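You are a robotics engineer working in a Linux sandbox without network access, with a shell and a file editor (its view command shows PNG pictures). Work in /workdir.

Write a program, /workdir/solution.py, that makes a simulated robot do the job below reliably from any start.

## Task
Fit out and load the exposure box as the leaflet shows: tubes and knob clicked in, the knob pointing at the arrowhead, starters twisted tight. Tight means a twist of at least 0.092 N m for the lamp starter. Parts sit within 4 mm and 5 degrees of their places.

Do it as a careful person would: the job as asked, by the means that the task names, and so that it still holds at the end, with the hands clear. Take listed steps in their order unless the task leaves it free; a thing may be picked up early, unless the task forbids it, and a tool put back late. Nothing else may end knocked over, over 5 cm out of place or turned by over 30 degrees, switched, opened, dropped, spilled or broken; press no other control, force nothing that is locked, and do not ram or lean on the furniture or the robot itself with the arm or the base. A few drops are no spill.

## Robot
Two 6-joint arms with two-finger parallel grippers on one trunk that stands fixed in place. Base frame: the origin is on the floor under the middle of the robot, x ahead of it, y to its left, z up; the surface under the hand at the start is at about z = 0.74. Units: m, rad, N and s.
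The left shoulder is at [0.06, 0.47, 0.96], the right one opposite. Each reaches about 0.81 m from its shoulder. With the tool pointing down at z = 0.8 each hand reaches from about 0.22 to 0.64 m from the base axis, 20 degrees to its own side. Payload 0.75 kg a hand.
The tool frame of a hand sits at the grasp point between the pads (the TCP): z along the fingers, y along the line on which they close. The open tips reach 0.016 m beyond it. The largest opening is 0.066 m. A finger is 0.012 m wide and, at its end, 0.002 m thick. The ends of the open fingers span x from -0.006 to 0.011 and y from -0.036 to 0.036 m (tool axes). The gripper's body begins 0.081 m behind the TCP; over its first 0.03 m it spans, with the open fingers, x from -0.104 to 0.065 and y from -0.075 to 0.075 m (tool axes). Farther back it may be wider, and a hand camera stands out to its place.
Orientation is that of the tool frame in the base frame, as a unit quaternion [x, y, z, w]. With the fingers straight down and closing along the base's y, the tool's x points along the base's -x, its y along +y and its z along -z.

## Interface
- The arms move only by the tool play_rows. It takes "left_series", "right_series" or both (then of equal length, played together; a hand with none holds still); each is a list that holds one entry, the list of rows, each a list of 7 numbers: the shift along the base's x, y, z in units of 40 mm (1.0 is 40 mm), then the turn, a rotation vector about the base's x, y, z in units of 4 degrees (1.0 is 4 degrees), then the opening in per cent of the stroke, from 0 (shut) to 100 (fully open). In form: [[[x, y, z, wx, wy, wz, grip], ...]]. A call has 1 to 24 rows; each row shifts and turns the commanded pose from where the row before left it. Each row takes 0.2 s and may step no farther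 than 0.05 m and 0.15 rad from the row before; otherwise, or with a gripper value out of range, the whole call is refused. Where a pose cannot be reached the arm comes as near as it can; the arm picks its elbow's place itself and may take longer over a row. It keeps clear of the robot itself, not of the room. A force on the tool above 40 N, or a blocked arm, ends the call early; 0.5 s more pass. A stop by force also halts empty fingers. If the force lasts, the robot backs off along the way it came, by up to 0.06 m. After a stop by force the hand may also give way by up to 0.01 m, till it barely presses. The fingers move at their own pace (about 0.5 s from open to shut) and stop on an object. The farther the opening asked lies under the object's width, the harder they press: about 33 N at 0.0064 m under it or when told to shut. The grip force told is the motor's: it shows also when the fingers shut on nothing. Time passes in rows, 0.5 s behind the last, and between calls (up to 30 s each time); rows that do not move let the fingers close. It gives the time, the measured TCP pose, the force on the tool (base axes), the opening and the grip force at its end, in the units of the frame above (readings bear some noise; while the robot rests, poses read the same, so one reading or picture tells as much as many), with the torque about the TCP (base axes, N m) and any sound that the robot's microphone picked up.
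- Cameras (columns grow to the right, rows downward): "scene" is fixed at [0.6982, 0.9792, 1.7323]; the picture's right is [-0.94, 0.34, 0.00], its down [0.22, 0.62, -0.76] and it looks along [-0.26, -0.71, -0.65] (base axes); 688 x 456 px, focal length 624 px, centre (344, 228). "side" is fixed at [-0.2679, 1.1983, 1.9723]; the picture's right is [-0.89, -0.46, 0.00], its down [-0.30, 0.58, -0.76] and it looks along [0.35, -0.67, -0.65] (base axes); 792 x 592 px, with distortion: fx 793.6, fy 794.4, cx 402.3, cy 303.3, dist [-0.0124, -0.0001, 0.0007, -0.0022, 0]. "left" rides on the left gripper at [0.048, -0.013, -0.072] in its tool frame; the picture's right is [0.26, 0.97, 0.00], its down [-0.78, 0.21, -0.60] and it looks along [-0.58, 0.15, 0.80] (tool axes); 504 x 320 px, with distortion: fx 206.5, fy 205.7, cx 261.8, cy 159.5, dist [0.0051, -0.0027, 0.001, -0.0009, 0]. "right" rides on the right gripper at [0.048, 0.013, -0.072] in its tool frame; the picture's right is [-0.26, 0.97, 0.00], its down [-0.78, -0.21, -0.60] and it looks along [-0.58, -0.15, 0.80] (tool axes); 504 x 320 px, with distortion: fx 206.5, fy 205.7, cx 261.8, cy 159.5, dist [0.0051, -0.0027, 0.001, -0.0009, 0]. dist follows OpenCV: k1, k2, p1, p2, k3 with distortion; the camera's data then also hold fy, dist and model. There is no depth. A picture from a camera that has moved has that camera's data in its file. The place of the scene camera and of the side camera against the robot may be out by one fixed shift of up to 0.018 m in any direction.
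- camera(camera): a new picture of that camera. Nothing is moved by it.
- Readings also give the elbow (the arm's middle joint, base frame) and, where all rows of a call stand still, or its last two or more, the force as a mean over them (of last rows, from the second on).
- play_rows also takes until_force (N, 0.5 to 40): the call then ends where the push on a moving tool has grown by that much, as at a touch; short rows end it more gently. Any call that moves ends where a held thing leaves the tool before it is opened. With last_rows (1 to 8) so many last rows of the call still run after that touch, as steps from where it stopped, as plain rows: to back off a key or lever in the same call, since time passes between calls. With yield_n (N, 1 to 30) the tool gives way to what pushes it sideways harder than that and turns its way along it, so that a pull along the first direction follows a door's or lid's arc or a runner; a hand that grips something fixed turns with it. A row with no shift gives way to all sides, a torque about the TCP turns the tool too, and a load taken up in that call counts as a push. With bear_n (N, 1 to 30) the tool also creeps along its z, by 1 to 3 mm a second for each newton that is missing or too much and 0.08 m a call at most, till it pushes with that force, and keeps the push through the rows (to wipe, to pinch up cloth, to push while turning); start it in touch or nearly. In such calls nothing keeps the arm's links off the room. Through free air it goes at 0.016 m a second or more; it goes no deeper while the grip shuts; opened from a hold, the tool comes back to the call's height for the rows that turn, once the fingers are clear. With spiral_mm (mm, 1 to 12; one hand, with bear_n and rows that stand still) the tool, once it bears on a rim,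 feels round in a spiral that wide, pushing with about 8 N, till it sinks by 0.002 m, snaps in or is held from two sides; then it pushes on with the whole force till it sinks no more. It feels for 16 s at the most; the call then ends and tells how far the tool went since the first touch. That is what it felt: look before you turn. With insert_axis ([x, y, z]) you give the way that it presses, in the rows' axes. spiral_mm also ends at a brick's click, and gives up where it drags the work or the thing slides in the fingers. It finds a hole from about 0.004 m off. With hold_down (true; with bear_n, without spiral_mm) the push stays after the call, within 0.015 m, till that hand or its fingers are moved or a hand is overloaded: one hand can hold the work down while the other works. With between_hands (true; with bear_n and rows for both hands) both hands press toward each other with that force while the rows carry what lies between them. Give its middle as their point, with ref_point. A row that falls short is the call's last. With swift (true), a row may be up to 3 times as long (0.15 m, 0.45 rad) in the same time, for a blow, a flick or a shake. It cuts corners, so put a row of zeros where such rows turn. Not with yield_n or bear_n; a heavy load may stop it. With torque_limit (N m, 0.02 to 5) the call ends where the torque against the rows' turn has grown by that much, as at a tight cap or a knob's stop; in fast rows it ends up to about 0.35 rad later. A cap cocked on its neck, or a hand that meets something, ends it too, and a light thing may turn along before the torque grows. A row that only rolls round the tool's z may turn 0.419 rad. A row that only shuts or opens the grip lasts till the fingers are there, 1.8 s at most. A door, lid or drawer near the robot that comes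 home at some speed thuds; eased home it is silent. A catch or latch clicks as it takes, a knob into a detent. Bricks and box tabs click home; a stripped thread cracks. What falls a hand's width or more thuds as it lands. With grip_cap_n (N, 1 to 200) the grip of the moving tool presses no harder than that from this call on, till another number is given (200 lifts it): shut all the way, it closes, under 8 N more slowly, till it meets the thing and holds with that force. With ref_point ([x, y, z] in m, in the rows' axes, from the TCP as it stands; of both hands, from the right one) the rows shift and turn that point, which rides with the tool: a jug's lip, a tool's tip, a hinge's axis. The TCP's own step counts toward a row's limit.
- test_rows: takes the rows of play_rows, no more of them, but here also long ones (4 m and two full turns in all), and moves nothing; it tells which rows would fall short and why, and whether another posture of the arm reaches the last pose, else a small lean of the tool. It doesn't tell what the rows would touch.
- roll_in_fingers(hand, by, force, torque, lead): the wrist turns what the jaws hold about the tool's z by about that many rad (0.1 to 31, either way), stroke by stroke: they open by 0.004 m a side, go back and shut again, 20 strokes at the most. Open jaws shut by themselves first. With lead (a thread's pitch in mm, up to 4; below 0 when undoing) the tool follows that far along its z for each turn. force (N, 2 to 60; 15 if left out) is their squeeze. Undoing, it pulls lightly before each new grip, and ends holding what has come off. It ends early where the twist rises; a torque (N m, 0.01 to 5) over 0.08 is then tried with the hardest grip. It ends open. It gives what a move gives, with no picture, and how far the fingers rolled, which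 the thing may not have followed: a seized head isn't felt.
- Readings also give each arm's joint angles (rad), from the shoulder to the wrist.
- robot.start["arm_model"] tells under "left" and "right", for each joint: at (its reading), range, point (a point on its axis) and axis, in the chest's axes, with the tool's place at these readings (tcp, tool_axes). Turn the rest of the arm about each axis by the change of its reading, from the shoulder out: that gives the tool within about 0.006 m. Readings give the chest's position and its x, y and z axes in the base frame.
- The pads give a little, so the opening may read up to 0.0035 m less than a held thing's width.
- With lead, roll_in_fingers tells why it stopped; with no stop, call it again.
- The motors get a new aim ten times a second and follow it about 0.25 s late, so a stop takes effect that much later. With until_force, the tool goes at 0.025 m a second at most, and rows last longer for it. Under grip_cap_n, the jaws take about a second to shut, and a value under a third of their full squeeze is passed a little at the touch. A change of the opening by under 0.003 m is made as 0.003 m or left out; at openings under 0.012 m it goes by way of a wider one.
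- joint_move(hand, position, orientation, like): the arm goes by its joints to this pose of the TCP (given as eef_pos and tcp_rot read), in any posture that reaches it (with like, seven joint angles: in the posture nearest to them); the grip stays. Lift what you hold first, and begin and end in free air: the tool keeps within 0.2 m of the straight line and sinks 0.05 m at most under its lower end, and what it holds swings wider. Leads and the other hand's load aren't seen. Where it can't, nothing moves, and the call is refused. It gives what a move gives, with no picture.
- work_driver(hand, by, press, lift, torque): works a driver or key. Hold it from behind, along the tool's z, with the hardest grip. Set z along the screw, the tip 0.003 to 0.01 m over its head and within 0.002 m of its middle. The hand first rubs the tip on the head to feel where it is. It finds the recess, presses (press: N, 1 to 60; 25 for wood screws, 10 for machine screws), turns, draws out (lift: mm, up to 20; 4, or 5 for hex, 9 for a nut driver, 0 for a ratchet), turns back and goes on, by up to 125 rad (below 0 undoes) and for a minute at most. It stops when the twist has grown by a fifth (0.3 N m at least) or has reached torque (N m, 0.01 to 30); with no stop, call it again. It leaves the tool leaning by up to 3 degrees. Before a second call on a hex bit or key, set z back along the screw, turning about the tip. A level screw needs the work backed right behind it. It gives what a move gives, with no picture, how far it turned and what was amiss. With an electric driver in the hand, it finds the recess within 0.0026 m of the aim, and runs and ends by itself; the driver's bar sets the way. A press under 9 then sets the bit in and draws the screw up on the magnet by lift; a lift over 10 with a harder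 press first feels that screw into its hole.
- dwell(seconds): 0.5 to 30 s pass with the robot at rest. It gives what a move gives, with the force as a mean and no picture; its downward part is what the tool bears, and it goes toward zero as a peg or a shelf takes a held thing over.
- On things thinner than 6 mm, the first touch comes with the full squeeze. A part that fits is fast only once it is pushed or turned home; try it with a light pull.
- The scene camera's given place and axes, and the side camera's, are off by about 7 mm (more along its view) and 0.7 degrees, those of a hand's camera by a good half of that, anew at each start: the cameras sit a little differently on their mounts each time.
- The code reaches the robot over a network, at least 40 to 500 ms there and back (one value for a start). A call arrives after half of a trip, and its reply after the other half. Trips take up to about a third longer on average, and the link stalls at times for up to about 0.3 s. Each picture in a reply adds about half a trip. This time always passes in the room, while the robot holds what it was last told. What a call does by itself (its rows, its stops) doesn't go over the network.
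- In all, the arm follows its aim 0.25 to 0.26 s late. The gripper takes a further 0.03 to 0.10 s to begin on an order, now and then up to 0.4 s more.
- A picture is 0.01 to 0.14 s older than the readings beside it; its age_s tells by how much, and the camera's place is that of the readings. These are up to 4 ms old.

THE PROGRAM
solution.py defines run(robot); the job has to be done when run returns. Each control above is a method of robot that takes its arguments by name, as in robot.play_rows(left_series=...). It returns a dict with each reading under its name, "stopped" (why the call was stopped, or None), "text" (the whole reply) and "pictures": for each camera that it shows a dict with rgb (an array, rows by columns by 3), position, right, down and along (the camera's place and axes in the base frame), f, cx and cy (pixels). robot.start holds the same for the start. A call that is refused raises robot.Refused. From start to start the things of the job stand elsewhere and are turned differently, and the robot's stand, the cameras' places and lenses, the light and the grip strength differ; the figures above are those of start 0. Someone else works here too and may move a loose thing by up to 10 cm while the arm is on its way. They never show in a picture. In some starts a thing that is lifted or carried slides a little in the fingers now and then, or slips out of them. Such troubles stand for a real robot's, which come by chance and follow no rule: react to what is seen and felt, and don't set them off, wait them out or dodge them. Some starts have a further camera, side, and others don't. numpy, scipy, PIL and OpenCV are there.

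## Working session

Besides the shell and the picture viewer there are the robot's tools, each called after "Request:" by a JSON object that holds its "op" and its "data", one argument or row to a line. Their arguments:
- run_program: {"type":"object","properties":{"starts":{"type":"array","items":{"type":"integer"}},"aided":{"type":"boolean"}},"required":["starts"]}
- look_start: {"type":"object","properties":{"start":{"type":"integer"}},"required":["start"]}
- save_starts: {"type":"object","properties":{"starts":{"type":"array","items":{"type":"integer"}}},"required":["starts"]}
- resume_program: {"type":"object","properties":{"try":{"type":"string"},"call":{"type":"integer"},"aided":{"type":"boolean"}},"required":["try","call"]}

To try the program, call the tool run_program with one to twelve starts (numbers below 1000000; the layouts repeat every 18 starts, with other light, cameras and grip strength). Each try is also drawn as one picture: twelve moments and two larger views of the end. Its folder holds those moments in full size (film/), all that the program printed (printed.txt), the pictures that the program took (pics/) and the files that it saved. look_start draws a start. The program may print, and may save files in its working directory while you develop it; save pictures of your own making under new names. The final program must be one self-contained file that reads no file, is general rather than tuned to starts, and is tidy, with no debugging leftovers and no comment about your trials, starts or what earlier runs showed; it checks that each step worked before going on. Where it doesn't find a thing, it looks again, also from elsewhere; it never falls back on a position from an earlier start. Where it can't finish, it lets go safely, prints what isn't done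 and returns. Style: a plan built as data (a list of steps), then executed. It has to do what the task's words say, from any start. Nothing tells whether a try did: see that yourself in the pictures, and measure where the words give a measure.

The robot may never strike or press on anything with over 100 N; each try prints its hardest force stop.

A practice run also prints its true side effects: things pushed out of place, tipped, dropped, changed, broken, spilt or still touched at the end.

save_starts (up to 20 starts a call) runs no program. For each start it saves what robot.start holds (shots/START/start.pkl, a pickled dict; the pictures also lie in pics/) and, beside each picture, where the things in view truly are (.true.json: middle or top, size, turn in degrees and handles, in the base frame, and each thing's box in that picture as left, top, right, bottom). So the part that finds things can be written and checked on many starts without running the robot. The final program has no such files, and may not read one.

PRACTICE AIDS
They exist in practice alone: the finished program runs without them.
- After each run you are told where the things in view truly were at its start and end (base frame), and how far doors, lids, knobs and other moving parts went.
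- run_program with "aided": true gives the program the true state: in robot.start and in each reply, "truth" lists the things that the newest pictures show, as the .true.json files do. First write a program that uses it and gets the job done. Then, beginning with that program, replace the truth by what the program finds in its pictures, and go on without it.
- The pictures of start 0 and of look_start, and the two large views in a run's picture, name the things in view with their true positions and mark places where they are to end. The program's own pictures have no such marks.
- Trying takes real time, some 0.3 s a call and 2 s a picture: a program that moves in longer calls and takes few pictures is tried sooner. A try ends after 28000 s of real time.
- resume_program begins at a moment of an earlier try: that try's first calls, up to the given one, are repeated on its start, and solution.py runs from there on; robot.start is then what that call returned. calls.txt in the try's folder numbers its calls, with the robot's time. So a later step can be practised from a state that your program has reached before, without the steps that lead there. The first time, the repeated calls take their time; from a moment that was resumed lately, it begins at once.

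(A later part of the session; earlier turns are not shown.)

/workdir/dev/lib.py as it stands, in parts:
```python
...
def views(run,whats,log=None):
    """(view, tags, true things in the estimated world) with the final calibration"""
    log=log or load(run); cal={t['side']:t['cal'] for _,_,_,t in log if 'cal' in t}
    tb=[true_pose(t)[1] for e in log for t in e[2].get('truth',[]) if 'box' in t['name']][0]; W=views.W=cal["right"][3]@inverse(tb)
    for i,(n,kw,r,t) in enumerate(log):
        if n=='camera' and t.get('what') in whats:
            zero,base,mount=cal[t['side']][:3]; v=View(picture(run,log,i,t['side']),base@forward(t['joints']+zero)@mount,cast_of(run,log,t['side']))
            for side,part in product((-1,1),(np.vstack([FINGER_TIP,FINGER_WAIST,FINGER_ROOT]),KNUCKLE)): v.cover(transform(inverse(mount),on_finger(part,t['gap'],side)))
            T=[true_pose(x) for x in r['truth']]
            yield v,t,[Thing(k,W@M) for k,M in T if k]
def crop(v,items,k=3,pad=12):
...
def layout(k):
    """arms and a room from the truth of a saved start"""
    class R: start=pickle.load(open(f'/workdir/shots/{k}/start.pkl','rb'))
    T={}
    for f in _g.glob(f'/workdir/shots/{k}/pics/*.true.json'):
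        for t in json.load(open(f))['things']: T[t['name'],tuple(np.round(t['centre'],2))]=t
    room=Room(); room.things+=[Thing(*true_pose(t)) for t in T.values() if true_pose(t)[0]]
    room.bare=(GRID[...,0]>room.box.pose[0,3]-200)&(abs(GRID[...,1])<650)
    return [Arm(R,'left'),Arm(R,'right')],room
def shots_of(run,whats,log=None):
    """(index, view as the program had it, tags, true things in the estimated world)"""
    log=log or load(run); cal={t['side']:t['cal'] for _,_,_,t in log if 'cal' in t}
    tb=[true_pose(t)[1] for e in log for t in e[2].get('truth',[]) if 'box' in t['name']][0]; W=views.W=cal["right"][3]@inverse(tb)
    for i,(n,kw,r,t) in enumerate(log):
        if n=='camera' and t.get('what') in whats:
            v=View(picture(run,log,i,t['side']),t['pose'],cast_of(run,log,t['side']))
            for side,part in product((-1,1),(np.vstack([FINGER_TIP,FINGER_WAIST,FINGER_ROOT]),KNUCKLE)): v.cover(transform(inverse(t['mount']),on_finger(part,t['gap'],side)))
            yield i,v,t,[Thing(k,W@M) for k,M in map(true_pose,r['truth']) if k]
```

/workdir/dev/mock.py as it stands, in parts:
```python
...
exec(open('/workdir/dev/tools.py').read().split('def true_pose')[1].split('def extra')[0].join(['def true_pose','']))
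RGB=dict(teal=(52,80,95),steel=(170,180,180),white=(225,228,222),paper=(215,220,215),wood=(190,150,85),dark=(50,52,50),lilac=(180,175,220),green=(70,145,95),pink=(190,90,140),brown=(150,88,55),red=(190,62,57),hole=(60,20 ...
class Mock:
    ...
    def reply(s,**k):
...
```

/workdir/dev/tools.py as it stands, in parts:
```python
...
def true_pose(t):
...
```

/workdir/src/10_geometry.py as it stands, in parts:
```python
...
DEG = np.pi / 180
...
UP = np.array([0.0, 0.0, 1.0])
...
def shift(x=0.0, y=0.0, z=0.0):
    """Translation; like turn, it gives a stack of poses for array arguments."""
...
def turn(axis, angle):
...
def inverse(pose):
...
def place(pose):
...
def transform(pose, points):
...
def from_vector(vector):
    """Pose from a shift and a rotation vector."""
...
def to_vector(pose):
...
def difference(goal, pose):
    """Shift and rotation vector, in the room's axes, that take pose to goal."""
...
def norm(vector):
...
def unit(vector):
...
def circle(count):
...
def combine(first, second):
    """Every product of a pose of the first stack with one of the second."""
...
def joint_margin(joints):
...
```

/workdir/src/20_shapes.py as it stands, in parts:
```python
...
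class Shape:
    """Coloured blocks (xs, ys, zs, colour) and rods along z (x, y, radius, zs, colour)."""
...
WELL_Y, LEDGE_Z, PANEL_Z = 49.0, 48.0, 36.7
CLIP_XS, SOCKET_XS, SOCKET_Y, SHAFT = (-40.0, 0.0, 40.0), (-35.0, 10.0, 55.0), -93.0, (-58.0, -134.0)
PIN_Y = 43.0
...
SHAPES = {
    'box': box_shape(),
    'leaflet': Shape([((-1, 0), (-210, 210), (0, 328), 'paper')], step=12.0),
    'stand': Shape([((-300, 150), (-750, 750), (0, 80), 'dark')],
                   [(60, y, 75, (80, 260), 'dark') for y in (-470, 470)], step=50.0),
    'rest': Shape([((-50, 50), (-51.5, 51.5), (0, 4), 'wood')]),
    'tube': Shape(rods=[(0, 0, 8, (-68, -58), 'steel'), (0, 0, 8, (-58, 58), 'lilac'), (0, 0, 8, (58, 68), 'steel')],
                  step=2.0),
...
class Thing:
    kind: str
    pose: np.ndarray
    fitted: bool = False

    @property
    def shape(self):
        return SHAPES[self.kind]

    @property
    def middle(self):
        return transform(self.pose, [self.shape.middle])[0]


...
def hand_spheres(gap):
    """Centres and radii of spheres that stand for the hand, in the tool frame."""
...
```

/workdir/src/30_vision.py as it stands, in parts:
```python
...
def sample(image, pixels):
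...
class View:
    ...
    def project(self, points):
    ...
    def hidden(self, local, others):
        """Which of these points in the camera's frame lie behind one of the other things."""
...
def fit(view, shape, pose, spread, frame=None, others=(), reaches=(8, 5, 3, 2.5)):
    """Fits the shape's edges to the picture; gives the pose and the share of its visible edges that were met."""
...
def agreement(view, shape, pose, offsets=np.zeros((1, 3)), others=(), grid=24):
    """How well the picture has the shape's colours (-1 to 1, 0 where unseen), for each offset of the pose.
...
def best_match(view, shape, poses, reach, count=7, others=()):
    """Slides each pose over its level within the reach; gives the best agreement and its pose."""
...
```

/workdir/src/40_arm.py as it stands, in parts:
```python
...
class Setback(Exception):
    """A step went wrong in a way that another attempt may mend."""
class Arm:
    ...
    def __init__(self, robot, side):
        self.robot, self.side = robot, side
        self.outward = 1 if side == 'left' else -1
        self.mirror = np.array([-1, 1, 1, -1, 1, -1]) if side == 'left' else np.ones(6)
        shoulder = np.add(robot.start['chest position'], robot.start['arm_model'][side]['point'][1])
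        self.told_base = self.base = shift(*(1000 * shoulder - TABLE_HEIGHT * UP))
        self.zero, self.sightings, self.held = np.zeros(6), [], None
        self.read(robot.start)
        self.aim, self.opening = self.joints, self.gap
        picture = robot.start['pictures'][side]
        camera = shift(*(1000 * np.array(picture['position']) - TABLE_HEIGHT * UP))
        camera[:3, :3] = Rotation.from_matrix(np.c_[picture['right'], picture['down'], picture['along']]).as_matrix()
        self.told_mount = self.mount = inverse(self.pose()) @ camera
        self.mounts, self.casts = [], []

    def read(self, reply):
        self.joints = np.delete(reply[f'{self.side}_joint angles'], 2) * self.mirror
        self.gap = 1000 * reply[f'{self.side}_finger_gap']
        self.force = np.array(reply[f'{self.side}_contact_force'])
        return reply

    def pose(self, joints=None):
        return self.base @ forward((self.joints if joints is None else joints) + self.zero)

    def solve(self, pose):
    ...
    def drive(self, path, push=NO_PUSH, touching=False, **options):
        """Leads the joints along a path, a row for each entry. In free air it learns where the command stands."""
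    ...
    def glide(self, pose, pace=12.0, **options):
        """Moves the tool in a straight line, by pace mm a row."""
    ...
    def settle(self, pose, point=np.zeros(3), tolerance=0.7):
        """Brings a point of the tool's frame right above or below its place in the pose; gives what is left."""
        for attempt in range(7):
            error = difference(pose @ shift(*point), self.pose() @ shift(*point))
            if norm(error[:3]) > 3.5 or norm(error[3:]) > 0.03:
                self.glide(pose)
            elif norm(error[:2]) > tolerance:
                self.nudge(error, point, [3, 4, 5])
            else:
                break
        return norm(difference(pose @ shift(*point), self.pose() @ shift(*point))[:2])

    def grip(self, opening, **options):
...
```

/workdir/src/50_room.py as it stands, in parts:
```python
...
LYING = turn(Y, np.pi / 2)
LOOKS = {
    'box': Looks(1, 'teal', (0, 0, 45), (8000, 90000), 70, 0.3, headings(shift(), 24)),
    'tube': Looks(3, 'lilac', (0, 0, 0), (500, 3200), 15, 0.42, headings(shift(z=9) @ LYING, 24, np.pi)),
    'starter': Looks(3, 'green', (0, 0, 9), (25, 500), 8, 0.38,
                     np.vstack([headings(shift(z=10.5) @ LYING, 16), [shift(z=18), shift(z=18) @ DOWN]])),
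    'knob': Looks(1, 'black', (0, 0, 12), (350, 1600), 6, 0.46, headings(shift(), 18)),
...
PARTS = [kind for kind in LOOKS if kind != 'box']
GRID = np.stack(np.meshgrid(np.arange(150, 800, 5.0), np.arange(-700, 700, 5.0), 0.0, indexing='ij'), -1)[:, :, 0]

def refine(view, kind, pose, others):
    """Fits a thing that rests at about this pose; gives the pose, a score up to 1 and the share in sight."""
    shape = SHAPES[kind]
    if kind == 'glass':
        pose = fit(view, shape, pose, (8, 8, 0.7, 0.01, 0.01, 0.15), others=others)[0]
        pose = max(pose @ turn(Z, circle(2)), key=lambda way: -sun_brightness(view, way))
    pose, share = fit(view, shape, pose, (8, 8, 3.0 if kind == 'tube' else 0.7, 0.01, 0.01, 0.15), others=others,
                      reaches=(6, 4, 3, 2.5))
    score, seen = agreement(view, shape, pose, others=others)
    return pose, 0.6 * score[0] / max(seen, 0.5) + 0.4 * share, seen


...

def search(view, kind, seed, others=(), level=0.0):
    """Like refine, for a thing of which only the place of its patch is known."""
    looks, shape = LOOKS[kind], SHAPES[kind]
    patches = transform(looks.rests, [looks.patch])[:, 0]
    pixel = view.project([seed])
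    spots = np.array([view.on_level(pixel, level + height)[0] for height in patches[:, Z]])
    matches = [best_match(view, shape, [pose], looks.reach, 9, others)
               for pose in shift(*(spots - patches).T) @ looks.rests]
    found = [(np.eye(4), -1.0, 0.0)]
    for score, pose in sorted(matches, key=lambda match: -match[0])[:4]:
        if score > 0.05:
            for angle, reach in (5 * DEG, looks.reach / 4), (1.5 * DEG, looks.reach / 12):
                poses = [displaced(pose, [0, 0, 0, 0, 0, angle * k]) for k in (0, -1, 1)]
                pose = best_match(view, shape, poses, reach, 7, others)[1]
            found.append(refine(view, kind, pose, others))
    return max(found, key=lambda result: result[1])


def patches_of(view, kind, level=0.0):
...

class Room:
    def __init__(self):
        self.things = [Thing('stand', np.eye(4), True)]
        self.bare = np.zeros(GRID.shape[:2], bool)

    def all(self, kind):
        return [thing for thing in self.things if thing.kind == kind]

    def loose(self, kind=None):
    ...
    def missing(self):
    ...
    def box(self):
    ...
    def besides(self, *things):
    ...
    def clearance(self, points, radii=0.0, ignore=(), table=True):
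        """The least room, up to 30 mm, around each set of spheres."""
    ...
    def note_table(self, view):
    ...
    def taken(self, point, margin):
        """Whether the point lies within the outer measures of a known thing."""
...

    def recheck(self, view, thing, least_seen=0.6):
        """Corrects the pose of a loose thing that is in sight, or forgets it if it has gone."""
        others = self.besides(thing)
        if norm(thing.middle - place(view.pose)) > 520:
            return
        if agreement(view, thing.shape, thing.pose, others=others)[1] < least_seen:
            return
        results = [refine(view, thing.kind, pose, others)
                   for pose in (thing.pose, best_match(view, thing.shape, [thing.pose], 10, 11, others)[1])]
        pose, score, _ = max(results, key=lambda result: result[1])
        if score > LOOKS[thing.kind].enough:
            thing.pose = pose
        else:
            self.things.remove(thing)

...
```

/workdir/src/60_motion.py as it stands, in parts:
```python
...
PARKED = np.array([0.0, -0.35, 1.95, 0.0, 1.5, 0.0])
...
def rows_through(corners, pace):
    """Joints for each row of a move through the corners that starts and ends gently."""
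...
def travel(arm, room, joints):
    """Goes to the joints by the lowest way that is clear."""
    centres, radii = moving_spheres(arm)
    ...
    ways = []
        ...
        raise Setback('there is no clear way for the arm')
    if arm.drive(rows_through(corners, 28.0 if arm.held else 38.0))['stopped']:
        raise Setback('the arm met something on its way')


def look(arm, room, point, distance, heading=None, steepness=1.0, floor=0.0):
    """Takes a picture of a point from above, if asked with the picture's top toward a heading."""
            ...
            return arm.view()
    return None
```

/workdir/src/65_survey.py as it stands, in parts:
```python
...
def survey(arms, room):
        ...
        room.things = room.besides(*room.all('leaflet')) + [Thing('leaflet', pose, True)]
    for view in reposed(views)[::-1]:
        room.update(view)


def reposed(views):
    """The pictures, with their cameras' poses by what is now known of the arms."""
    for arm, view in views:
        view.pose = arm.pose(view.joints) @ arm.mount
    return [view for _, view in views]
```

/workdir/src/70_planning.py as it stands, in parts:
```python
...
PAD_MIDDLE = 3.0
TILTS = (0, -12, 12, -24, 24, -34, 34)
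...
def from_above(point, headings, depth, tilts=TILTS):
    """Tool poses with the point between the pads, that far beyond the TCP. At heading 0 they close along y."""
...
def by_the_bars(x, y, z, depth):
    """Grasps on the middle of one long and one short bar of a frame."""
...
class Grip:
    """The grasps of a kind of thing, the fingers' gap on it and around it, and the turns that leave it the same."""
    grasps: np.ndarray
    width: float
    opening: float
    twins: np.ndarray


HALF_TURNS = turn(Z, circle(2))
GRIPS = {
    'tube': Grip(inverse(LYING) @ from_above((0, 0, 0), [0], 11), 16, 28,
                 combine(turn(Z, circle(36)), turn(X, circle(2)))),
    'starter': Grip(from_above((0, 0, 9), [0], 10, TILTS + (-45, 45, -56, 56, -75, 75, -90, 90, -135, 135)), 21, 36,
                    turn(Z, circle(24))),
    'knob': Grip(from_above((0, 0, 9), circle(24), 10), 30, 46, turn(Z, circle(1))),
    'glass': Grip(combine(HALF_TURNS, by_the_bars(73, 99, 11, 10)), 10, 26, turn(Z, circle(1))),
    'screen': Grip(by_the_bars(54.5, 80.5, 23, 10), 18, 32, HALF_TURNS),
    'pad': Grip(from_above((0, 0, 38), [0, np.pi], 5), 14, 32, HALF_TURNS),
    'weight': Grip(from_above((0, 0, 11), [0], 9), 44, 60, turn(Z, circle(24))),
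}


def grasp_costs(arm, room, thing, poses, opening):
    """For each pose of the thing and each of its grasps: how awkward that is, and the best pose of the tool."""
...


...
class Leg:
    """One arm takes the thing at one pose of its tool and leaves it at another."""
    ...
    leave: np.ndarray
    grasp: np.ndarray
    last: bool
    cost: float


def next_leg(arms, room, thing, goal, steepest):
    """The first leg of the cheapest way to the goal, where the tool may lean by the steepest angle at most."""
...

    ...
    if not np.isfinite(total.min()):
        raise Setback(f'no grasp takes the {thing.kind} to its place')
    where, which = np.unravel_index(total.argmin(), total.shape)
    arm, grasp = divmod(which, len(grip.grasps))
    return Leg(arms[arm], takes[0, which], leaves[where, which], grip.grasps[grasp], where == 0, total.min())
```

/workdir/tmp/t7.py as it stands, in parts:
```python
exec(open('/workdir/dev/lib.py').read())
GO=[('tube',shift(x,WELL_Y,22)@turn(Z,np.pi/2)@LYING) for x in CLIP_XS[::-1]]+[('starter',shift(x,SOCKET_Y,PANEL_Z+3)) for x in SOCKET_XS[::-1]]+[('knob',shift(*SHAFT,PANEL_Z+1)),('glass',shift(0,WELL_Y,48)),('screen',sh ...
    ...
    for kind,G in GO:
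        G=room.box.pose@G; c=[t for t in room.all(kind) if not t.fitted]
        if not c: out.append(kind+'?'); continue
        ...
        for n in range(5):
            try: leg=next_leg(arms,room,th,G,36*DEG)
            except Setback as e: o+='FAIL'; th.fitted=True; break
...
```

```bash
cd /workdir; python - <<'E'
s=open('/workdir/src/20_shapes.py').read()
s=s.replace("""    fitted: bool = False
""","""    fitted: bool = False
    doubt: float = np.inf
""")
s=s.replace("""    'rest': Shape([((-50, 50), (-51.5, 51.5), (0, 4), 'wood')]),
""","")
open('/workdir/src/20_shapes.py','w').write(s)

s=open('/workdir/src/50_room.py').read()
a=s.index("def refine("); b=s.index("def search(")
s=s[:a]+'''def sun_turned(view, pose):
    """Whether the glass has its sun on the other side than this pose says; None if that is hidden."""
    disc = np.array([(12 + x, y, 3) for x, y in product(np.linspace(-6, 6, 7), repeat=2)])
    pixels = view.project(transform(pose @ turn(Z, circle(2)), disc))
    here, there = sample(view.smooth, pixels).mean((1, 2))
    return there < here if sample(view.free, pixels).min() > 0.5 else None


def line_angle(view, pose):
    """By how much the knob's line is turned from the x axis of this pose."""
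    grid = np.array([(x, y, 16.8) for x, y in product(np.arange(-1.5, 13.2, 0.25), np.arange(-6, 6.1, 0.25))])
    grid = grid[norm(grid[:, :2]) < 13.2]
    light = sample(view.smooth, view.project(transform(pose, grid))).mean(1)
    low, high = np.percentile(light, [45, 95])
    line = (light > (low + high) / 2) & (grid[:, X] > 2.5) & (grid[:, X] < 12)
    if high < 1.25 * low or line.sum() < 150:
        return 0.0
    return np.arctan(np.polyfit(grid[line, X], grid[line, Y], 1)[0])


def scored_fit(view, kind, pose, spread, frame=None, others=(), reaches=(6, 4, 3, 2.5)):
    """Fits a thing that is at about this pose; gives the pose, a score up to 1 and the share in sight."""
    pose, share = fit(view, SHAPES[kind], pose, spread, frame, others, reaches)
    score, seen = agreement(view, SHAPES[kind], pose, others=others)
    if kind == 'knob' and norm(place(pose) - place(view.pose)) < 200:
        pose = pose @ turn(Z, line_angle(view, pose))
    return pose, 0.6 * score[0] / max(seen, 0.5) + 0.4 * share, seen


def refine(view, kind, pose, others):
    """The scored fit of a thing that rests on a level."""
    spread = (8, 8, 3.0 if kind == 'tube' else 1.5, 0.01, 0.01, 0.15)
    if kind == 'glass':
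        pose = fit(view, SHAPES[kind], pose, spread, others=others)[0]
        pose = pose @ turn(Z, np.pi * bool(sun_turned(view, pose)))
    return scored_fit(view, kind, pose, spread, others=others)


'''+s[b:]
a=s.index("    def recheck(")
s=s[:a]+'''    def recheck(self, view, thing, wanted):
        """Corrects the pose of a loose thing that shows well, or forgets it if it has gone."""
        others, doubt = self.besides(thing), doubt_of(view, thing)
        if doubt > min(max(thing.doubt, 280), 700):
            return
        if agreement(view, thing.shape, thing.pose, others=others)[1] < (0.25 if wanted else 0.8):
            return
        results = [refine(view, thing.kind, pose, others)
                   for pose in (thing.pose, best_match(view, thing.shape, [thing.pose], 12, 13, others)[1])]
        pose, score, _ = max(results, key=lambda result: result[1])
        if score > LOOKS[thing.kind].enough:
            thing.pose, thing.doubt = pose, doubt
        else:
            self.things.remove(thing)

    def discover(self, view, kind):
        """Adds the things of a kind that lie on the table and are not yet known."""
        fixed = [thing for thing in self.things if thing.fitted]
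        for seed in patches_of(view, kind):
            if view.hidden(transform(inverse(view.pose), [seed]), fixed)[0] or self.taken(seed, 2):
                continue
            pose, score, seen = search(view, kind, seed, fixed)
            thing = Thing(kind, pose)
            thing.doubt = doubt_of(view, thing) / seen ** 2 if seen > 0.6 else np.inf
            if score > LOOKS[kind].enough and thing.doubt < 900 and not self.taken(thing.middle, 7):
                self.things.append(thing)

    def update(self, view, kinds=PARTS, wanted=None):
        self.note_table(view)
        for thing in self.loose():
            self.recheck(view, thing, thing is wanted)
        for kind in kinds:
            self.discover(view, kind)
'''
s=s.replace("class Room:",'''def doubt_of(view, thing):
    """Grows with the distance and the slant at which the thing is seen."""
    ray = place(view.pose) - thing.middle
    return norm(ray) / max(unit(ray)[Z], 0.1)


class Room:''')
open('/workdir/src/50_room.py','w').write(s)

s=open('/workdir/src/65_survey.py').read()
s=s.replace("""    for view in reposed(views)[::-1]:
        room.update(view)
""","""    for view in reposed(views)[::-1]:
        room.update(view)
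    if room.missing():
        look_for(arms, room, lambda: not room.missing(), room.missing())


def look_for(arms, room, found, kinds, near=None):
    \"\"\"Looks over the table from more places, first around a point, until the things are found.\"\"\"
    spots = np.array([(x, y, 0) for x in (290, 450, 610) for y in (-520, -370, -220, -70, 70, 220, 370, 520)], float)
    if near is None:
        near = np.mean([thing.middle for thing in room.loose()] + [place(room.box.pose)], 0)
    spots = [near * (1, 1, 0)] * 2 + sorted(spots, key=lambda spot: norm(spot - near)) * 2
    for number, spot in enumerate(spots):
        arm = min(arms, key=lambda arm: norm(spot - place(arm.base)) - 250 * (not is_parked(arm)))
        make_way(arms, room, arm)
        if view := look(arm, room, spot, 270, np.pi + (number % 2 + number // 26) * 1.6 * arm.outward, floor=110):
            room.update(view, kinds)
        if found():
            return True
    return False
""")
open('/workdir/src/65_survey.py','w').write(s)

s=open('/workdir/src/60_motion.py').read()
s=s.replace("""def look(""","""def is_parked(arm):
    return np.abs(arm.joints - PARKED).max() < 0.1


def make_way(arms, room, worker=None):
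    \"\"\"Parks the arms that have nothing to do.\"\"\"
    for arm in arms:
        if arm is not worker and not is_parked(arm):
            travel(arm, room, PARKED)


def look(""")
s=s.replace("""    if arm.drive(rows_through(corners, 28.0 if arm.held else 38.0))['stopped']:
        raise Setback('the arm met something on its way')""","""    if stopped := arm.drive(rows_through(corners, 28.0 if arm.held else 38.0))['stopped']:
        raise Setback(f'the arm was stopped on its way ({stopped})')""")
open('/workdir/src/60_motion.py','w').write(s)

s=open('/workdir/src/40_arm.py').read()
s=s.replace("self.zero, self.sightings, self.held = np.zeros(6), [], None","self.zero, self.sightings, self.held, self.snaps = np.zeros(6), [], None, 0")
s=s.replace("""        self.force = np.array(reply[f'{self.side}_contact_force'])
""","""        self.force = np.array(reply[f'{self.side}_contact_force'])
        self.torque = np.array(reply[f'{self.side}_wrist_torque'])
        self.snaps += any('snap' in line for line in reply.get('text', '').split('\\n') if line.startswith('heard'))
""")
s=s.replace("""            elif norm(error[:2]) > tolerance:""","""            elif norm(error[[0, 1, 5]] * (1, 1, 70)) > tolerance:""")
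open('/workdir/src/40_arm.py','w').write(s)

s=open('/workdir/src/70_planning.py').read()
s=s.replace('''    twins: np.ndarray

''','''    twins: np.ndarray
    rest_step: int

''',1).replace('''"""The grasps of a kind of thing, the fingers' gap on it and around it, and the turns that leave it the same."""''','''"""The grasps of a kind of thing, the fingers' gap on it and around it, and the turns that leave it the same.

    Of the ways in which it can rest, each rest_step-th is tried for setting it down.
    """''')
a=s.index("GRIPS = {"); b=s.index("def grasp_costs")
s=s[:a]+"""GRIPS = {
    'tube': Grip(inverse(LYING) @ from_above((0, 0, 0), [0], 11), 16, 28,
                 combine(turn(Z, circle(36)), turn(X, circle(2))), 4),
    'starter': Grip(from_above((0, 0, 10), [0], 11, TILTS + (-45, 45, -56, 56, -75, 75, -90, 90, -135, 135)), 21, 36,
                    turn(Z, circle(24)), 2),
    'knob': Grip(from_above((0, 0, 11), circle(24), 11), 30, 46, turn(Z, circle(1)), 6),
    'glass': Grip(combine(HALF_TURNS, by_the_bars(73, 99, 11, 10)), 10, 26, turn(Z, circle(1)), 3),
    'screen': Grip(by_the_bars(54.5, 80.5, 23, 10), 18, 32, HALF_TURNS, 3),
    'pad': Grip(from_above((0, 0, 38), [0, np.pi], 5), 14, 32, HALF_TURNS, 3),
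    'weight': Grip(from_above((0, 0, 11), [0], 9), 44, 60, turn(Z, circle(24)), 1),
}


"""+s[b:]
s=s.replace("""    grasp: np.ndarray
""","").replace("""    arm, grasp = divmod(which, len(grip.grasps))
    return Leg(arms[arm], takes[0, which], leaves[where, which], grip.grasps[grasp], where == 0, total.min())""","""    return Leg(arms[which // len(grip.grasps)], takes[0, which], leaves[where, which], where == 0)""").replace("    last: bool\n    cost: float\n","    last: bool\n")
open('/workdir/src/70_planning.py','w').write(s)
s=open('/workdir/dev/lib.py').read()
s=s.replace("for t in T.values() if true_pose(t)[0]]","for t in T.values() if true_pose(t)[0] in SHAPES]").replace("for k,M in T if k]","for k,M in T if k in SHAPES]").replace("map(true_pose,r['truth']) if k]","map(true_pose,r['truth']) if k in SHAPES]")
open('/workdir/dev/lib.py','w').write(s)
s=open('/workdir/dev/mock.py').read()
s=s.replace("if true_pose(t)[0]]","if true_pose(t)[0] in SHAPES]").replace("hole=(60,20,20))","hole=(60,20,20),ply=(190,155,100),plastic=(225,228,222),black=(50,52,50))")
open('/workdir/dev/mock.py','w').write(s)
E
cat > src/80_handling.py <<'E'
# ---------------------------------------------------------------------------------------------------------------
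# Taking, carrying and leaving things
# ---------------------------------------------------------------------------------------------------------------

HOVER = 50.0
BETWEEN_PADS = shift(PAD_MIDDLE, 0, 9)


def lifted(pose, height):
    return shift(z=height) @ pose


def has_hold(arm):
    return abs(arm.gap - GRIPS[arm.held.kind].width + 1.5) < 4


def carried(arm):
    """The held thing as it stands in the room."""
    return Thing(arm.held.kind, arm.pose() @ arm.held.pose)


def look_in_hand(arm):
    """Takes a picture and finds in it how the thing lies between the fingers."""
    if not has_hold(arm):
        raise Setback(f'the {arm.held.kind} is not between the fingers')
    view, thing, pads = arm.view(), carried(arm), arm.pose() @ BETWEEN_PADS
    lever = norm(thing.middle - place(pads)) + thing.shape.radius
    angles = np.linspace(-3, 3, 7) * min(5 / lever, 0.14)
    turns = combine(turn(Y, angles), turn(X, angles if lever > 100 else [0]))
    offsets = np.array([(x, 0, z) for x, z in product(np.linspace(-9, 9, 9), repeat=2)]) @ pads[:3, :3].T
    poses = pads @ turns @ inverse(pads) @ thing.pose
    scores = np.array([agreement(view, thing.shape, pose, offsets)[0] for pose in poses])
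    which, where = np.unravel_index(scores.argmax(), scores.shape)
    spread = (3, 0.5, 3, 0.05 if lever > 100 else 0.02, 0.1, 0.03)
    kept, slid = (scored_fit(view, thing.kind, pose, spread, pads, reaches=(10, 6, 4, 3, 2.5))
                  for pose in (thing.pose, shift(*offsets[where]) @ poses[which]))
    arm.held.pose = inverse(arm.pose()) @ (slid if slid[1] > kept[1] + 0.03 else kept)[0]
    return view


def close_on(arm, room, thing, tool):
    """Comes down around the thing, grips it and lifts it."""
    arm.glide(lifted(tool, 24))
    arm.settle(lifted(tool, 24), tolerance=1.3)
    if arm.glide(tool, 8, touching=True)['stopped'] or arm.pose()[Z, 3] > tool[Z, 3] + 5:
        raise Setback(f'the fingers met something at the {thing.kind}')
    arm.grip(0)
    miss = to_vector(inverse(arm.pose()) @ tool) * (1, 0, 1, 0, 1, 0)
    arm.held, arm.origin = Thing(thing.kind, from_vector(miss) @ inverse(tool) @ thing.pose), thing.pose
    if not has_hold(arm):
        arm.held = None
        raise Setback(f'the fingers did not shut on the {thing.kind}')
    room.things.remove(thing)
    arm.glide(lifted(arm.pose(), 25))


def let_go(arm, room, spare=10.0):
    """Opens the fingers and draws them up; gives the thing."""
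    thing = carried(arm)
    arm.glide(arm.pose(), touching=True)
    arm.grip(GRIPS[thing.kind].width + spare)
    arm.held = None
    room.things.append(thing)
    arm.glide(lifted(arm.pose(), HOVER))
    return thing


def set_down(arm, room, pose):
    """Leaves the held thing at this pose, on a level."""
    travel(arm, room, arm.solve(lifted(pose @ inverse(arm.held.pose), 30)))
    look_in_hand(arm)
    tool = pose @ inverse(arm.held.pose)
    arm.glide(lifted(tool, 8))
    arm.glide(lifted(tool, -2), 4, touching=True)
    thing = let_go(arm, room, GRIPS[arm.held.kind].opening - GRIPS[arm.held.kind].width)
    thing.pose = shift(*(place(thing.pose) - place(pose)) * (1, 1, 0)) @ pose
    return thing


def choose(arms, room, kind, goal, steepest, begun):
    """A loose thing of the kind and its next leg: the one that is under way, else the nearest that can be taken."""
    if not room.loose(kind) and not look_for(arms, room, lambda: room.loose(kind), [kind], room.lost.get(kind)):
        raise Setback(f'no {kind} was found')
    for thing in sorted(room.loose(kind), key=lambda thing: norm(thing.middle - begun)):
        if leg := next_leg(arms, room, thing, goal, steepest):
            return thing, leg
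    raise Setback(f'no grasp takes a {kind} to its place')


def fetch(arms, room, kind, goal, steepest):
    """Ends with a thing of the kind in a hand that can take it to the goal; gives that arm and the goal as gripped."""
    begun = place(goal)
    for _ in range(10):
        thing, leg = choose(arms, room, kind, goal, steepest, begun)
        arm, planned, begun = leg.arm, thing.pose, thing.middle
        make_way(arms, room, arm)
        arm.opening, room.lost[kind] = GRIPS[kind].opening, begun
        travel(arm, room, arm.solve(lifted(leg.take, HOVER)))
        room.update(arm.view(), [kind], thing)
        tool = thing.pose @ inverse(planned) @ leg.take
        change = difference(tool, leg.take)
        if thing not in room.things or norm(change[:3]) > 8 or norm(change[3:]) > 0.15:
            continue
        close_on(arm, room, thing, tool)
        end = leg.leave @ inverse(leg.take) @ planned
        if leg.last:
            return arm, end
        begun = set_down(arm, room, end).middle
    raise Setback(f'the {kind} could not be brought')
E
cat > src/85_fitting.py <<'E'
# ---------------------------------------------------------------------------------------------------------------
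# Putting the parts in their places
# ---------------------------------------------------------------------------------------------------------------

TIGHT_READING = 0.17
FEELING = [(0, 0), (0, 0)] + [(r * np.cos(a), r * np.sin(a)) for r, a in zip(np.linspace(1.2, 2.6, 7), 2.4 * np.arange(7))]


@dataclass
class Step:
    """A part goes to a pose in the frame of its base. It meets its guide at the entry height above that pose,
    slides down it to the rest height, and is then made fast."""
    name: str
    kind: str
    base: str
    pose: np.ndarray
    entry: float
    rest: float = 0.0
    fasten: object = None
    steepest: float = 36 * DEG


def base_of(room, step):
    return next(thing for thing in room.all(step.base) if thing.fitted)


def as_seen(view, room, arm, base):
    """How the picture has the base moved from where it is known: that is what is left of the arm's errors."""
    others = room.besides(base) + ([carried(arm)] if arm.held else [])
    spread = (2, 2, 1.5, 0.005, 0.005, 0.008 if base is room.box else 0.02)
    return fit(view, base.shape, base.pose, spread, view.pose, others, (7, 4, 3, 2.5))[0] @ inverse(base.pose)


def above(arm, goal):
    return carried(arm).pose[Z, 3] - goal[Z, 3]


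def lower_into(arm, room, step, goal):
    """Brings the held part down into its guide, feeling around for it; gives the goal as the arm has it."""
    lowest = shift(z=arm.held.shape.corners[0, Z]) if step.kind != 'tube' else shift()
    travel(arm, room, arm.solve(lifted(goal @ inverse(arm.held.pose), step.entry + 22)))
    for x, y in FEELING:
        arm.glide(lifted(goal @ inverse(arm.held.pose), step.entry + 6))
        aim = as_seen(look_in_hand(arm), room, arm, base_of(room, step)) @ goal
        tool = shift(x, y) @ aim @ inverse(arm.held.pose)
        centres, radii = hand_spheres(arm.gap)
        if joint_margin(arm.solve(tool)) < -0.1 or room.clearance(transform(tool, centres), radii) < -3:
            raise Setback(f'the {step.kind} has slid too far in the fingers')
        arm.settle(lifted(tool, step.entry + 5), place(arm.held.pose @ lowest))
        arm.glide(lifted(tool, max(step.entry - 5, step.rest)), 4, touching=True)
        if above(arm, aim) > step.entry - 2.5:
            arm.glide(arm.pose(), push=-9 * UP)
        if above(arm, aim) < max(step.entry - 2.5, step.rest + 1):
            arm.glide(lifted(tool, step.rest - 1.5), 5, touching=True)
            if above(arm, aim) < step.rest + 3:
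                return aim
    raise Setback(f'the {step.kind} did not go into its place')


def push_till_snap(arm, tool):
    snaps = arm.snaps
    for force in (14, 21, 26, 30):
        if arm.glide(shift(*(place(arm.pose()) - place(tool)) * (0.5, 0.5, 0)) @ tool, 3, push=-force * UP)['stopped']:
            break
        if arm.snaps > snaps:
            break
    return arm.snaps > snaps


def click_in(arm, room, goal):
    """Pushes the part home while it is held, and with the fingertips if it slides in them."""
    snapped = push_till_snap(arm, goal @ inverse(arm.held.pose))
    thing = let_go(arm, room, 7)
    if not snapped:
        top = place(goal) * (1, 1, 0) + UP * transform(goal, thing.shape.points)[:, Z].max()
        tool = shift(*top - place(arm.pose() @ shift(PAD_MIDDLE, 0, 16))) @ arm.pose()
        arm.grip(7 if thing.kind == 'tube' else 12)
        arm.settle(lifted(tool, 10), np.array([PAD_MIDDLE, 0, 16]))
        arm.glide(lifted(tool, 2), 4, touching=True)
        snapped = push_till_snap(arm, tool)
        arm.glide(lifted(arm.pose(), HOVER))
    return thing, snapped


def twisting_strokes(arm, room, goal):
    """The longest run of tool poses that turn a starter clockwise, with the tool as upright as can be."""
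    tools = goal @ turn(Z, -circle(90)) @ GRIPS['starter'].grasps[:len(TILTS), None]
    joints = arm.solve(tools)
    centres, radii = hand_spheres(30)
    usable = (joint_margin(joints) > 0.02) & (room.clearance(transform(tools, centres), radii) > 1)
    usable &= np.abs(joints - np.roll(joints, -1, 1)).max(-1) < 0.3
    runs = np.cumprod([np.roll(usable, -k, 1) for k in range(36)], 0).sum(0)
    merit = runs - 0.45 * np.abs(TILTS)[:, None] - 0.5 * norm(joints - arm.joints) - 100 * (runs < 4)
    tilt, first = np.unravel_index(merit.argmax(), merit.shape)
    return np.roll(tools[tilt], -first, 0)[:runs[tilt, first] + 1]


def twist_tight(arm, room, goal):
    """Turns the starter, stroke by stroke, till the twist at the wrist shows that it is at its stop."""
    thing = let_go(arm, room, 12)
    thing.pose, turned, firm = goal, 0.0, 0
    room.things.remove(thing)
    stroke = twisting_strokes(arm, room, goal)
    room.things.append(thing)
    while turned < 230 * DEG and firm < 2 and len(stroke) > 3:
        travel(arm, room, arm.solve(lifted(stroke[0], 30)))
        tools = as_seen(arm.view(), room, arm, room.box) @ room.box.pose @ shift(*transform(
            inverse(room.box.pose), [place(goal)])[0] * 0) @ inverse(room.box.pose) @ stroke
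        arm.settle(lifted(tools[0], 22), place(BETWEEN_PADS), 1.0)
        arm.glide(tools[0], 8, touching=True)
        arm.grip(0)
        done = 0
        while done < len(tools) - 1 and firm < 2:
            count = max(3, int((84 * DEG - turned) / (4 * DEG)))
            part = tools[done + 1:done + 1 + count]
            arm.drive(arm.solve(part[::-2][::-1]), push=-5 * UP)
            done, turned = done + len(part), turned + len(part) * 4 * DEG
            firm += turned > 90 * DEG and abs(arm.torque @ arm.pose()[:3, Z]) > TIGHT_READING
        arm.grip(33)
        arm.glide(lifted(arm.pose(), 30))
    arm.glide(lifted(arm.pose(), 20))
    return thing, firm >= 2


def misfit(arm, room, step, thing, goal):
    """Looks at a part that was let go; gives how far (mm) and by what angle it is off its place."""
    view = arm.view()
    moved, others = as_seen(view, room, arm, base_of(room, step)), room.besides(thing)
    results = [scored_fit(view, thing.kind, pose, (3, 3, 3, 0.04, 0.04, 0.08), None, others, (9, 6, 4, 3, 2.5))
               for pose in (moved @ goal, thing.pose)]
    pose, score, _ = max(results, key=lambda result: result[1])
    thing.pose = inverse(moved) @ pose
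    error = difference(thing.pose, goal)
    return (norm(error[:3]), norm(error[3:])) if score > 0.5 * LOOKS[thing.kind].enough else (np.inf, np.inf)


def carry_out(arms, room, step):
    goal = base_of(room, step).pose @ step.pose
    arm, goal = fetch(arms, room, step.kind, goal, step.steepest)
    aim = lower_into(arm, room, step, goal)
    thing, fast = step.fasten(arm, room, aim) if step.fasten else (let_go(arm, room, 8), True)
    distance, angle = misfit(arm, room, step, thing, goal)
    if not fast:
        raise Setback(f'the {step.kind} is not fast')
    if distance > 3.8 or angle > 4 * DEG:
        raise Setback(f'the {step.kind} is {distance:.1f} mm and {angle / DEG:.1f} degrees off its place')
    thing.fitted = True


def recover(arms, room):
    """Leaves the hands empty and clear: what is still held goes back to where it was taken."""
    for arm in arms:
        if arm.held and has_hold(arm):
            arm.glide(lifted(arm.pose(), 30))
            set_down(arm, room, arm.origin)
        elif not is_parked(arm):
            if arm.held:
                room.lost[arm.held.kind], arm.held = carried(arm).middle, None
            arm.grip(max(arm.gap + 10, 30))
            arm.glide(lifted(arm.pose(), 40))
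E
python - <<'E'
s=open('/workdir/src/85_fitting.py').read()
s=s.replace("""        tools = as_seen(arm.view(), room, arm, room.box) @ room.box.pose @ shift(*transform(
            inverse(room.box.pose), [place(goal)])[0] * 0) @ inverse(room.box.pose) @ stroke
""","""        tools = as_seen(arm.view(), room, arm, room.box) @ stroke
""")
s=s.replace("def twist_tight(arm, room, goal):","def twist_tight(arm, room, goal, aim):").replace("def click_in(arm, room, goal):","def click_in(arm, room, goal, aim):")
s=s.replace("push_till_snap(arm, goal @ inverse(arm.held.pose))","push_till_snap(arm, aim @ inverse(arm.held.pose))").replace("top = place(goal) * (1, 1, 0) + UP * transform(goal, thing","top = place(aim) * (1, 1, 0) + UP * transform(aim, thing").replace("step.fasten(arm, room, aim)","step.fasten(arm, room, goal, aim)")
open('/workdir/src/85_fitting.py','w').write(s)
s=open('/workdir/src/70_planning.py').read()
s=s.replace("""        raise Setback(f'no grasp takes the {thing.kind} to its place')""","        return None")
open('/workdir/src/70_planning.py','w').write(s)
s=open('/workdir/src/50_room.py').read()
s=s.replace("""        self.bare = np.zeros(GRID.shape[:2], bool)
""","""        self.bare = np.zeros(GRID.shape[:2], bool)
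        self.lost = {}
""")
open('/workdir/src/50_room.py','w').write(s)
s=open('/workdir/src/40_arm.py').read()
s=s.replace("self.zero, self.sightings, self.held, self.snaps = np.zeros(6), [], None, 0","self.zero, self.sightings, self.snaps = np.zeros(6), [], 0\n        self.held = self.origin = None")
open('/workdir/src/40_arm.py','w').write(s)
E
cat > src/88_plan.py <<'E'
# ---------------------------------------------------------------------------------------------------------------
# The plan, in the leaflet's order
# ---------------------------------------------------------------------------------------------------------------

PLAN = [
    *(Step(f'tube {number}', 'tube', 'box', shift(x, WELL_Y, 22) @ turn(Z, np.pi / 2) @ LYING, 19, 4, click_in)
      for number, x in enumerate(CLIP_XS[::-1], 1)),
    *(Step(f'starter {number}', 'starter', 'box', shift(x, SOCKET_Y, 40.5), 14.5, 0.5, twist_tight)
      for number, x in enumerate(SOCKET_XS[::-1], 1)),
    Step('knob', 'knob', 'box', shift(*SHAFT, 35), 13.5, 3, click_in),
    Step('glass', 'glass', 'box', shift(0, WELL_Y, LEDGE_Z), 6),
    Step('screen', 'screen', 'box', shift(0, WELL_Y, LEDGE_Z + 3), 15),
    Step('pad', 'pad', 'screen', shift(z=2.6), 25.5),
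    *(Step(f'weight {number}', 'weight', 'pad', shift(0, y, 23), 27) for number, y in enumerate((PIN_Y, -PIN_Y), 1)),
]
E
sed -i 's/^GO=.*/GO=[(s.kind,s) for s in PLAN]/; s/G=room.box.pose@G;/G=base_of(room,G).pose@G.pose;/; s/try: leg=next_leg(arms,room,th,G,36\*DEG)/leg=next_leg(arms,room,th,G,36*DEG)/; s/except Setback as e: o+=.FAIL.;/if not leg: o+="FAIL"+str(place(th.pose).round());/' tmp/t7.py
(timeout 550 python tmp/t7.py 2 4 5 6 7 8 9 10 > tmp/o1 &  timeout 550 python tmp/t7.py 11 13 14 15 16 17 > tmp/o2; wait); cat tmp/o1 tmp/o2 | sed 's/([-0-9,]*)/,/g'
```

```text
Traceback (most recent call last):
Traceback (most recent call last):
  File "/workdir/tmp/t7.py", line 6, in <module>
    G=base_of(room,G).pose@G.pose; c=[t for t in room.all(kind) if not t.fitted]
      ~~~~~~~^^^^^^^^
  File "/workdir/tmp/t7.py", line 6, in <module>
    G=base_of(room,G).pose@G.pose; c=[t for t in room.all(kind) if not t.fitted]
      ~~~~~~~^^^^^^^^
  File "/workdir/src/85_fitting.py", line 24, in base_of
    return next(thing for thing in room.all(step.base) if thing.fitted)
  File "/workdir/src/85_fitting.py", line 24, in base_of
    return next(thing for thing in room.all(step.base) if thing.fitted)
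StopIteration
StopIteration
```

```bash
cd /workdir; sed -i "s/    room.bare=(GRID/    room.box.fitted=True; room.bare=(GRID/" dev/lib.py
(timeout 550 python tmp/t7.py 2 4 5 6 7 8 9 10 > tmp/o1 &  timeout 550 python tmp/t7.py 11 13 14 15 16 17 > tmp/o2; wait); cat tmp/o1 tmp/o2 | sed 's/([-0-9,]*)/,/g'
```

```text
2 [485.  51.] 18s tu:R10>0,L0>10 tu:R10>0,L0>0 tu:R0>0,L0>10 st:R0>0,L45>45,R24>24 st:R12>12 st:R0>0,R45>45,R0>0 kn:R0>0 gl:L12>12 sc:L0>0 pa:R0>0,L0>0 we:R0>0,L0>0 we:R24>24
4 [435.  51.] 22s tu:R0>0,L0>10 tu:R0>0,L0>0 tu:R0>0,L0>10 st:FAIL[ 420. -144.   10.] st:R0>0,L45>45,R0>0 st:R34>56,R0>0 kn:R0>0 gl:L0>0 sc:L0>0 pa:R0>0,L34>34 we:R24>24 we:R0>0,L0>0
5 [435.  51.] 23s tu:R0>0,L0>10 tu:R0>0,L0>0 tu:FAIL[ 687. -326.    8.] st:R0>0,R45>45,R12>12 st:R0>0,L45>45,R0>0 st:R0>0 kn:R0>0 gl:L0>0 sc:L0>0 pa:R0>0,L34>34 we:R24>24 we:R0>0,L0>0
6 [485. 101.] 23s tu:R10>0,L0>10 tu:R10>0,L0>0 tu:FAIL[ 689. -226.    8.] st:R15>15,L45>45,L24>24 st:R0>0,R45>45,L12>12 st:R45>45,L12>12 kn:R0>0 gl:L34>34 sc:L0>0 pa:R0>0,L0>0 we:L0>0 we:R0>0,L0>0
7 [385.   1.] 14s tu:R12>16 tu:R12>12 tu:R10>0 st:R0>0 st:R0>0,R45>45,R0>0 st:R45>45,R0>0 kn:R0>0 gl:L0>0 sc:L0>0 pa:R12>12 we:R24>24 we:R0>0
8 [385.  51.] 19s tu:R10>0,L0>10 tu:R24>24 tu:R12>12 st:R0>0,R45>45,R0>0 st:R0>0 st:R45>45,R0>0 kn:R0>0 gl:L0>0 sc:L0>0 pa:R0>0,L0>0 we:R0>0,L0>0 we:R12>12
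9 [385. -49.] 18s tu:R0>10 tu:R0>0 tu:R0>10 st:R0>0,R45>45,R0>0 st:R0>0,R34>56,R0>0 st:R45>45,R0>0 kn:R0>0 gl:L0>0 sc:L0>0 pa:R0>0 we:R12>12 we:R0>0
10 [435.  51.] 12s tu:R0>10,L0>10 tu:R20>10,L0>0 tu:R20>10,L0>10 st:R12>12 st:R0>0 st:R34>56,R0>0 kn:R0>0 gl:L0>0 sc:L0>0 pa:R0>0,L34>34 we:L0>0 we:R0>0,L0>0
11 [485. 101.] 18s tu:R10>0,L0>10 tu:R10>0,L0>0 tu:R16>12,L0>10 st:R15>15,R45>45,L24>24 st:R0>0,R45>45,L12>12 st:R12>12 kn:R0>0 gl:L12>12 sc:L0>0 pa:R0>0,L0>0 we:R0>0,L0>0 we:R0>0,L0>0
13 [435. 101.] 28s tu:R0>0,L0>10 tu:R0>0,L0>0 tu:R10>0,L0>10 st:R0>0,L45>45,L12>12 st:R0>0,L45>45,L12>12 st:R0>0,R45>45,L0>0 kn:R0>0 gl:L0>0 sc:L0>0 pa:R0>0,L24>24 we:L0>0 we:R0>0,L0>0
14 [485.  51.] 17s tu:R0>0,L0>10 tu:R10>0,L0>0 tu:R10>0,L0>10 st:R0>0,R45>45,R12>12 st:FAIL[ 597. -167.   10.] st:R0>0 kn:R0>0 gl:L0>0 sc:L0>0 pa:R0>0,L0>0 we:R0>0,L0>0 we:R24>24
15 [435. 101.] 23s tu:R0>0,L0>10 tu:R0>0,L0>0 tu:R0>0,L0>10 st:R0>0,R45>45,L12>12 st:R0>0,R45>45,L12>12 st:R45>45,L0>0 kn:R0>0 gl:L0>0 sc:L0>0 pa:R0>0,L12>12 we:R12>12,L0>0 we:R0>0,L0>0
16 [385. 101.] 18s tu:R0>0,L0>10 tu:R0>0,L0>0 tu:FAIL[ 656. -164.    8.] st:R45>45,R12>12 st:R45>45,R0>0 st:R45>45,R0>0 kn:R0>0 gl:L0>0 sc:L0>0 pa:L0>0 we:R12>12,L0>0 we:R24>24
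17 [385. -49.] 14s tu:R0>10 tu:R0>0 tu:R10>10 st:R0>0,R45>45,R0>0 st:R0>0,R45>45,R0>0 st:R0>0 kn:R0>0 gl:L0>0 sc:L0>0 pa:R0>0 we:R12>12 we:R0>0
```

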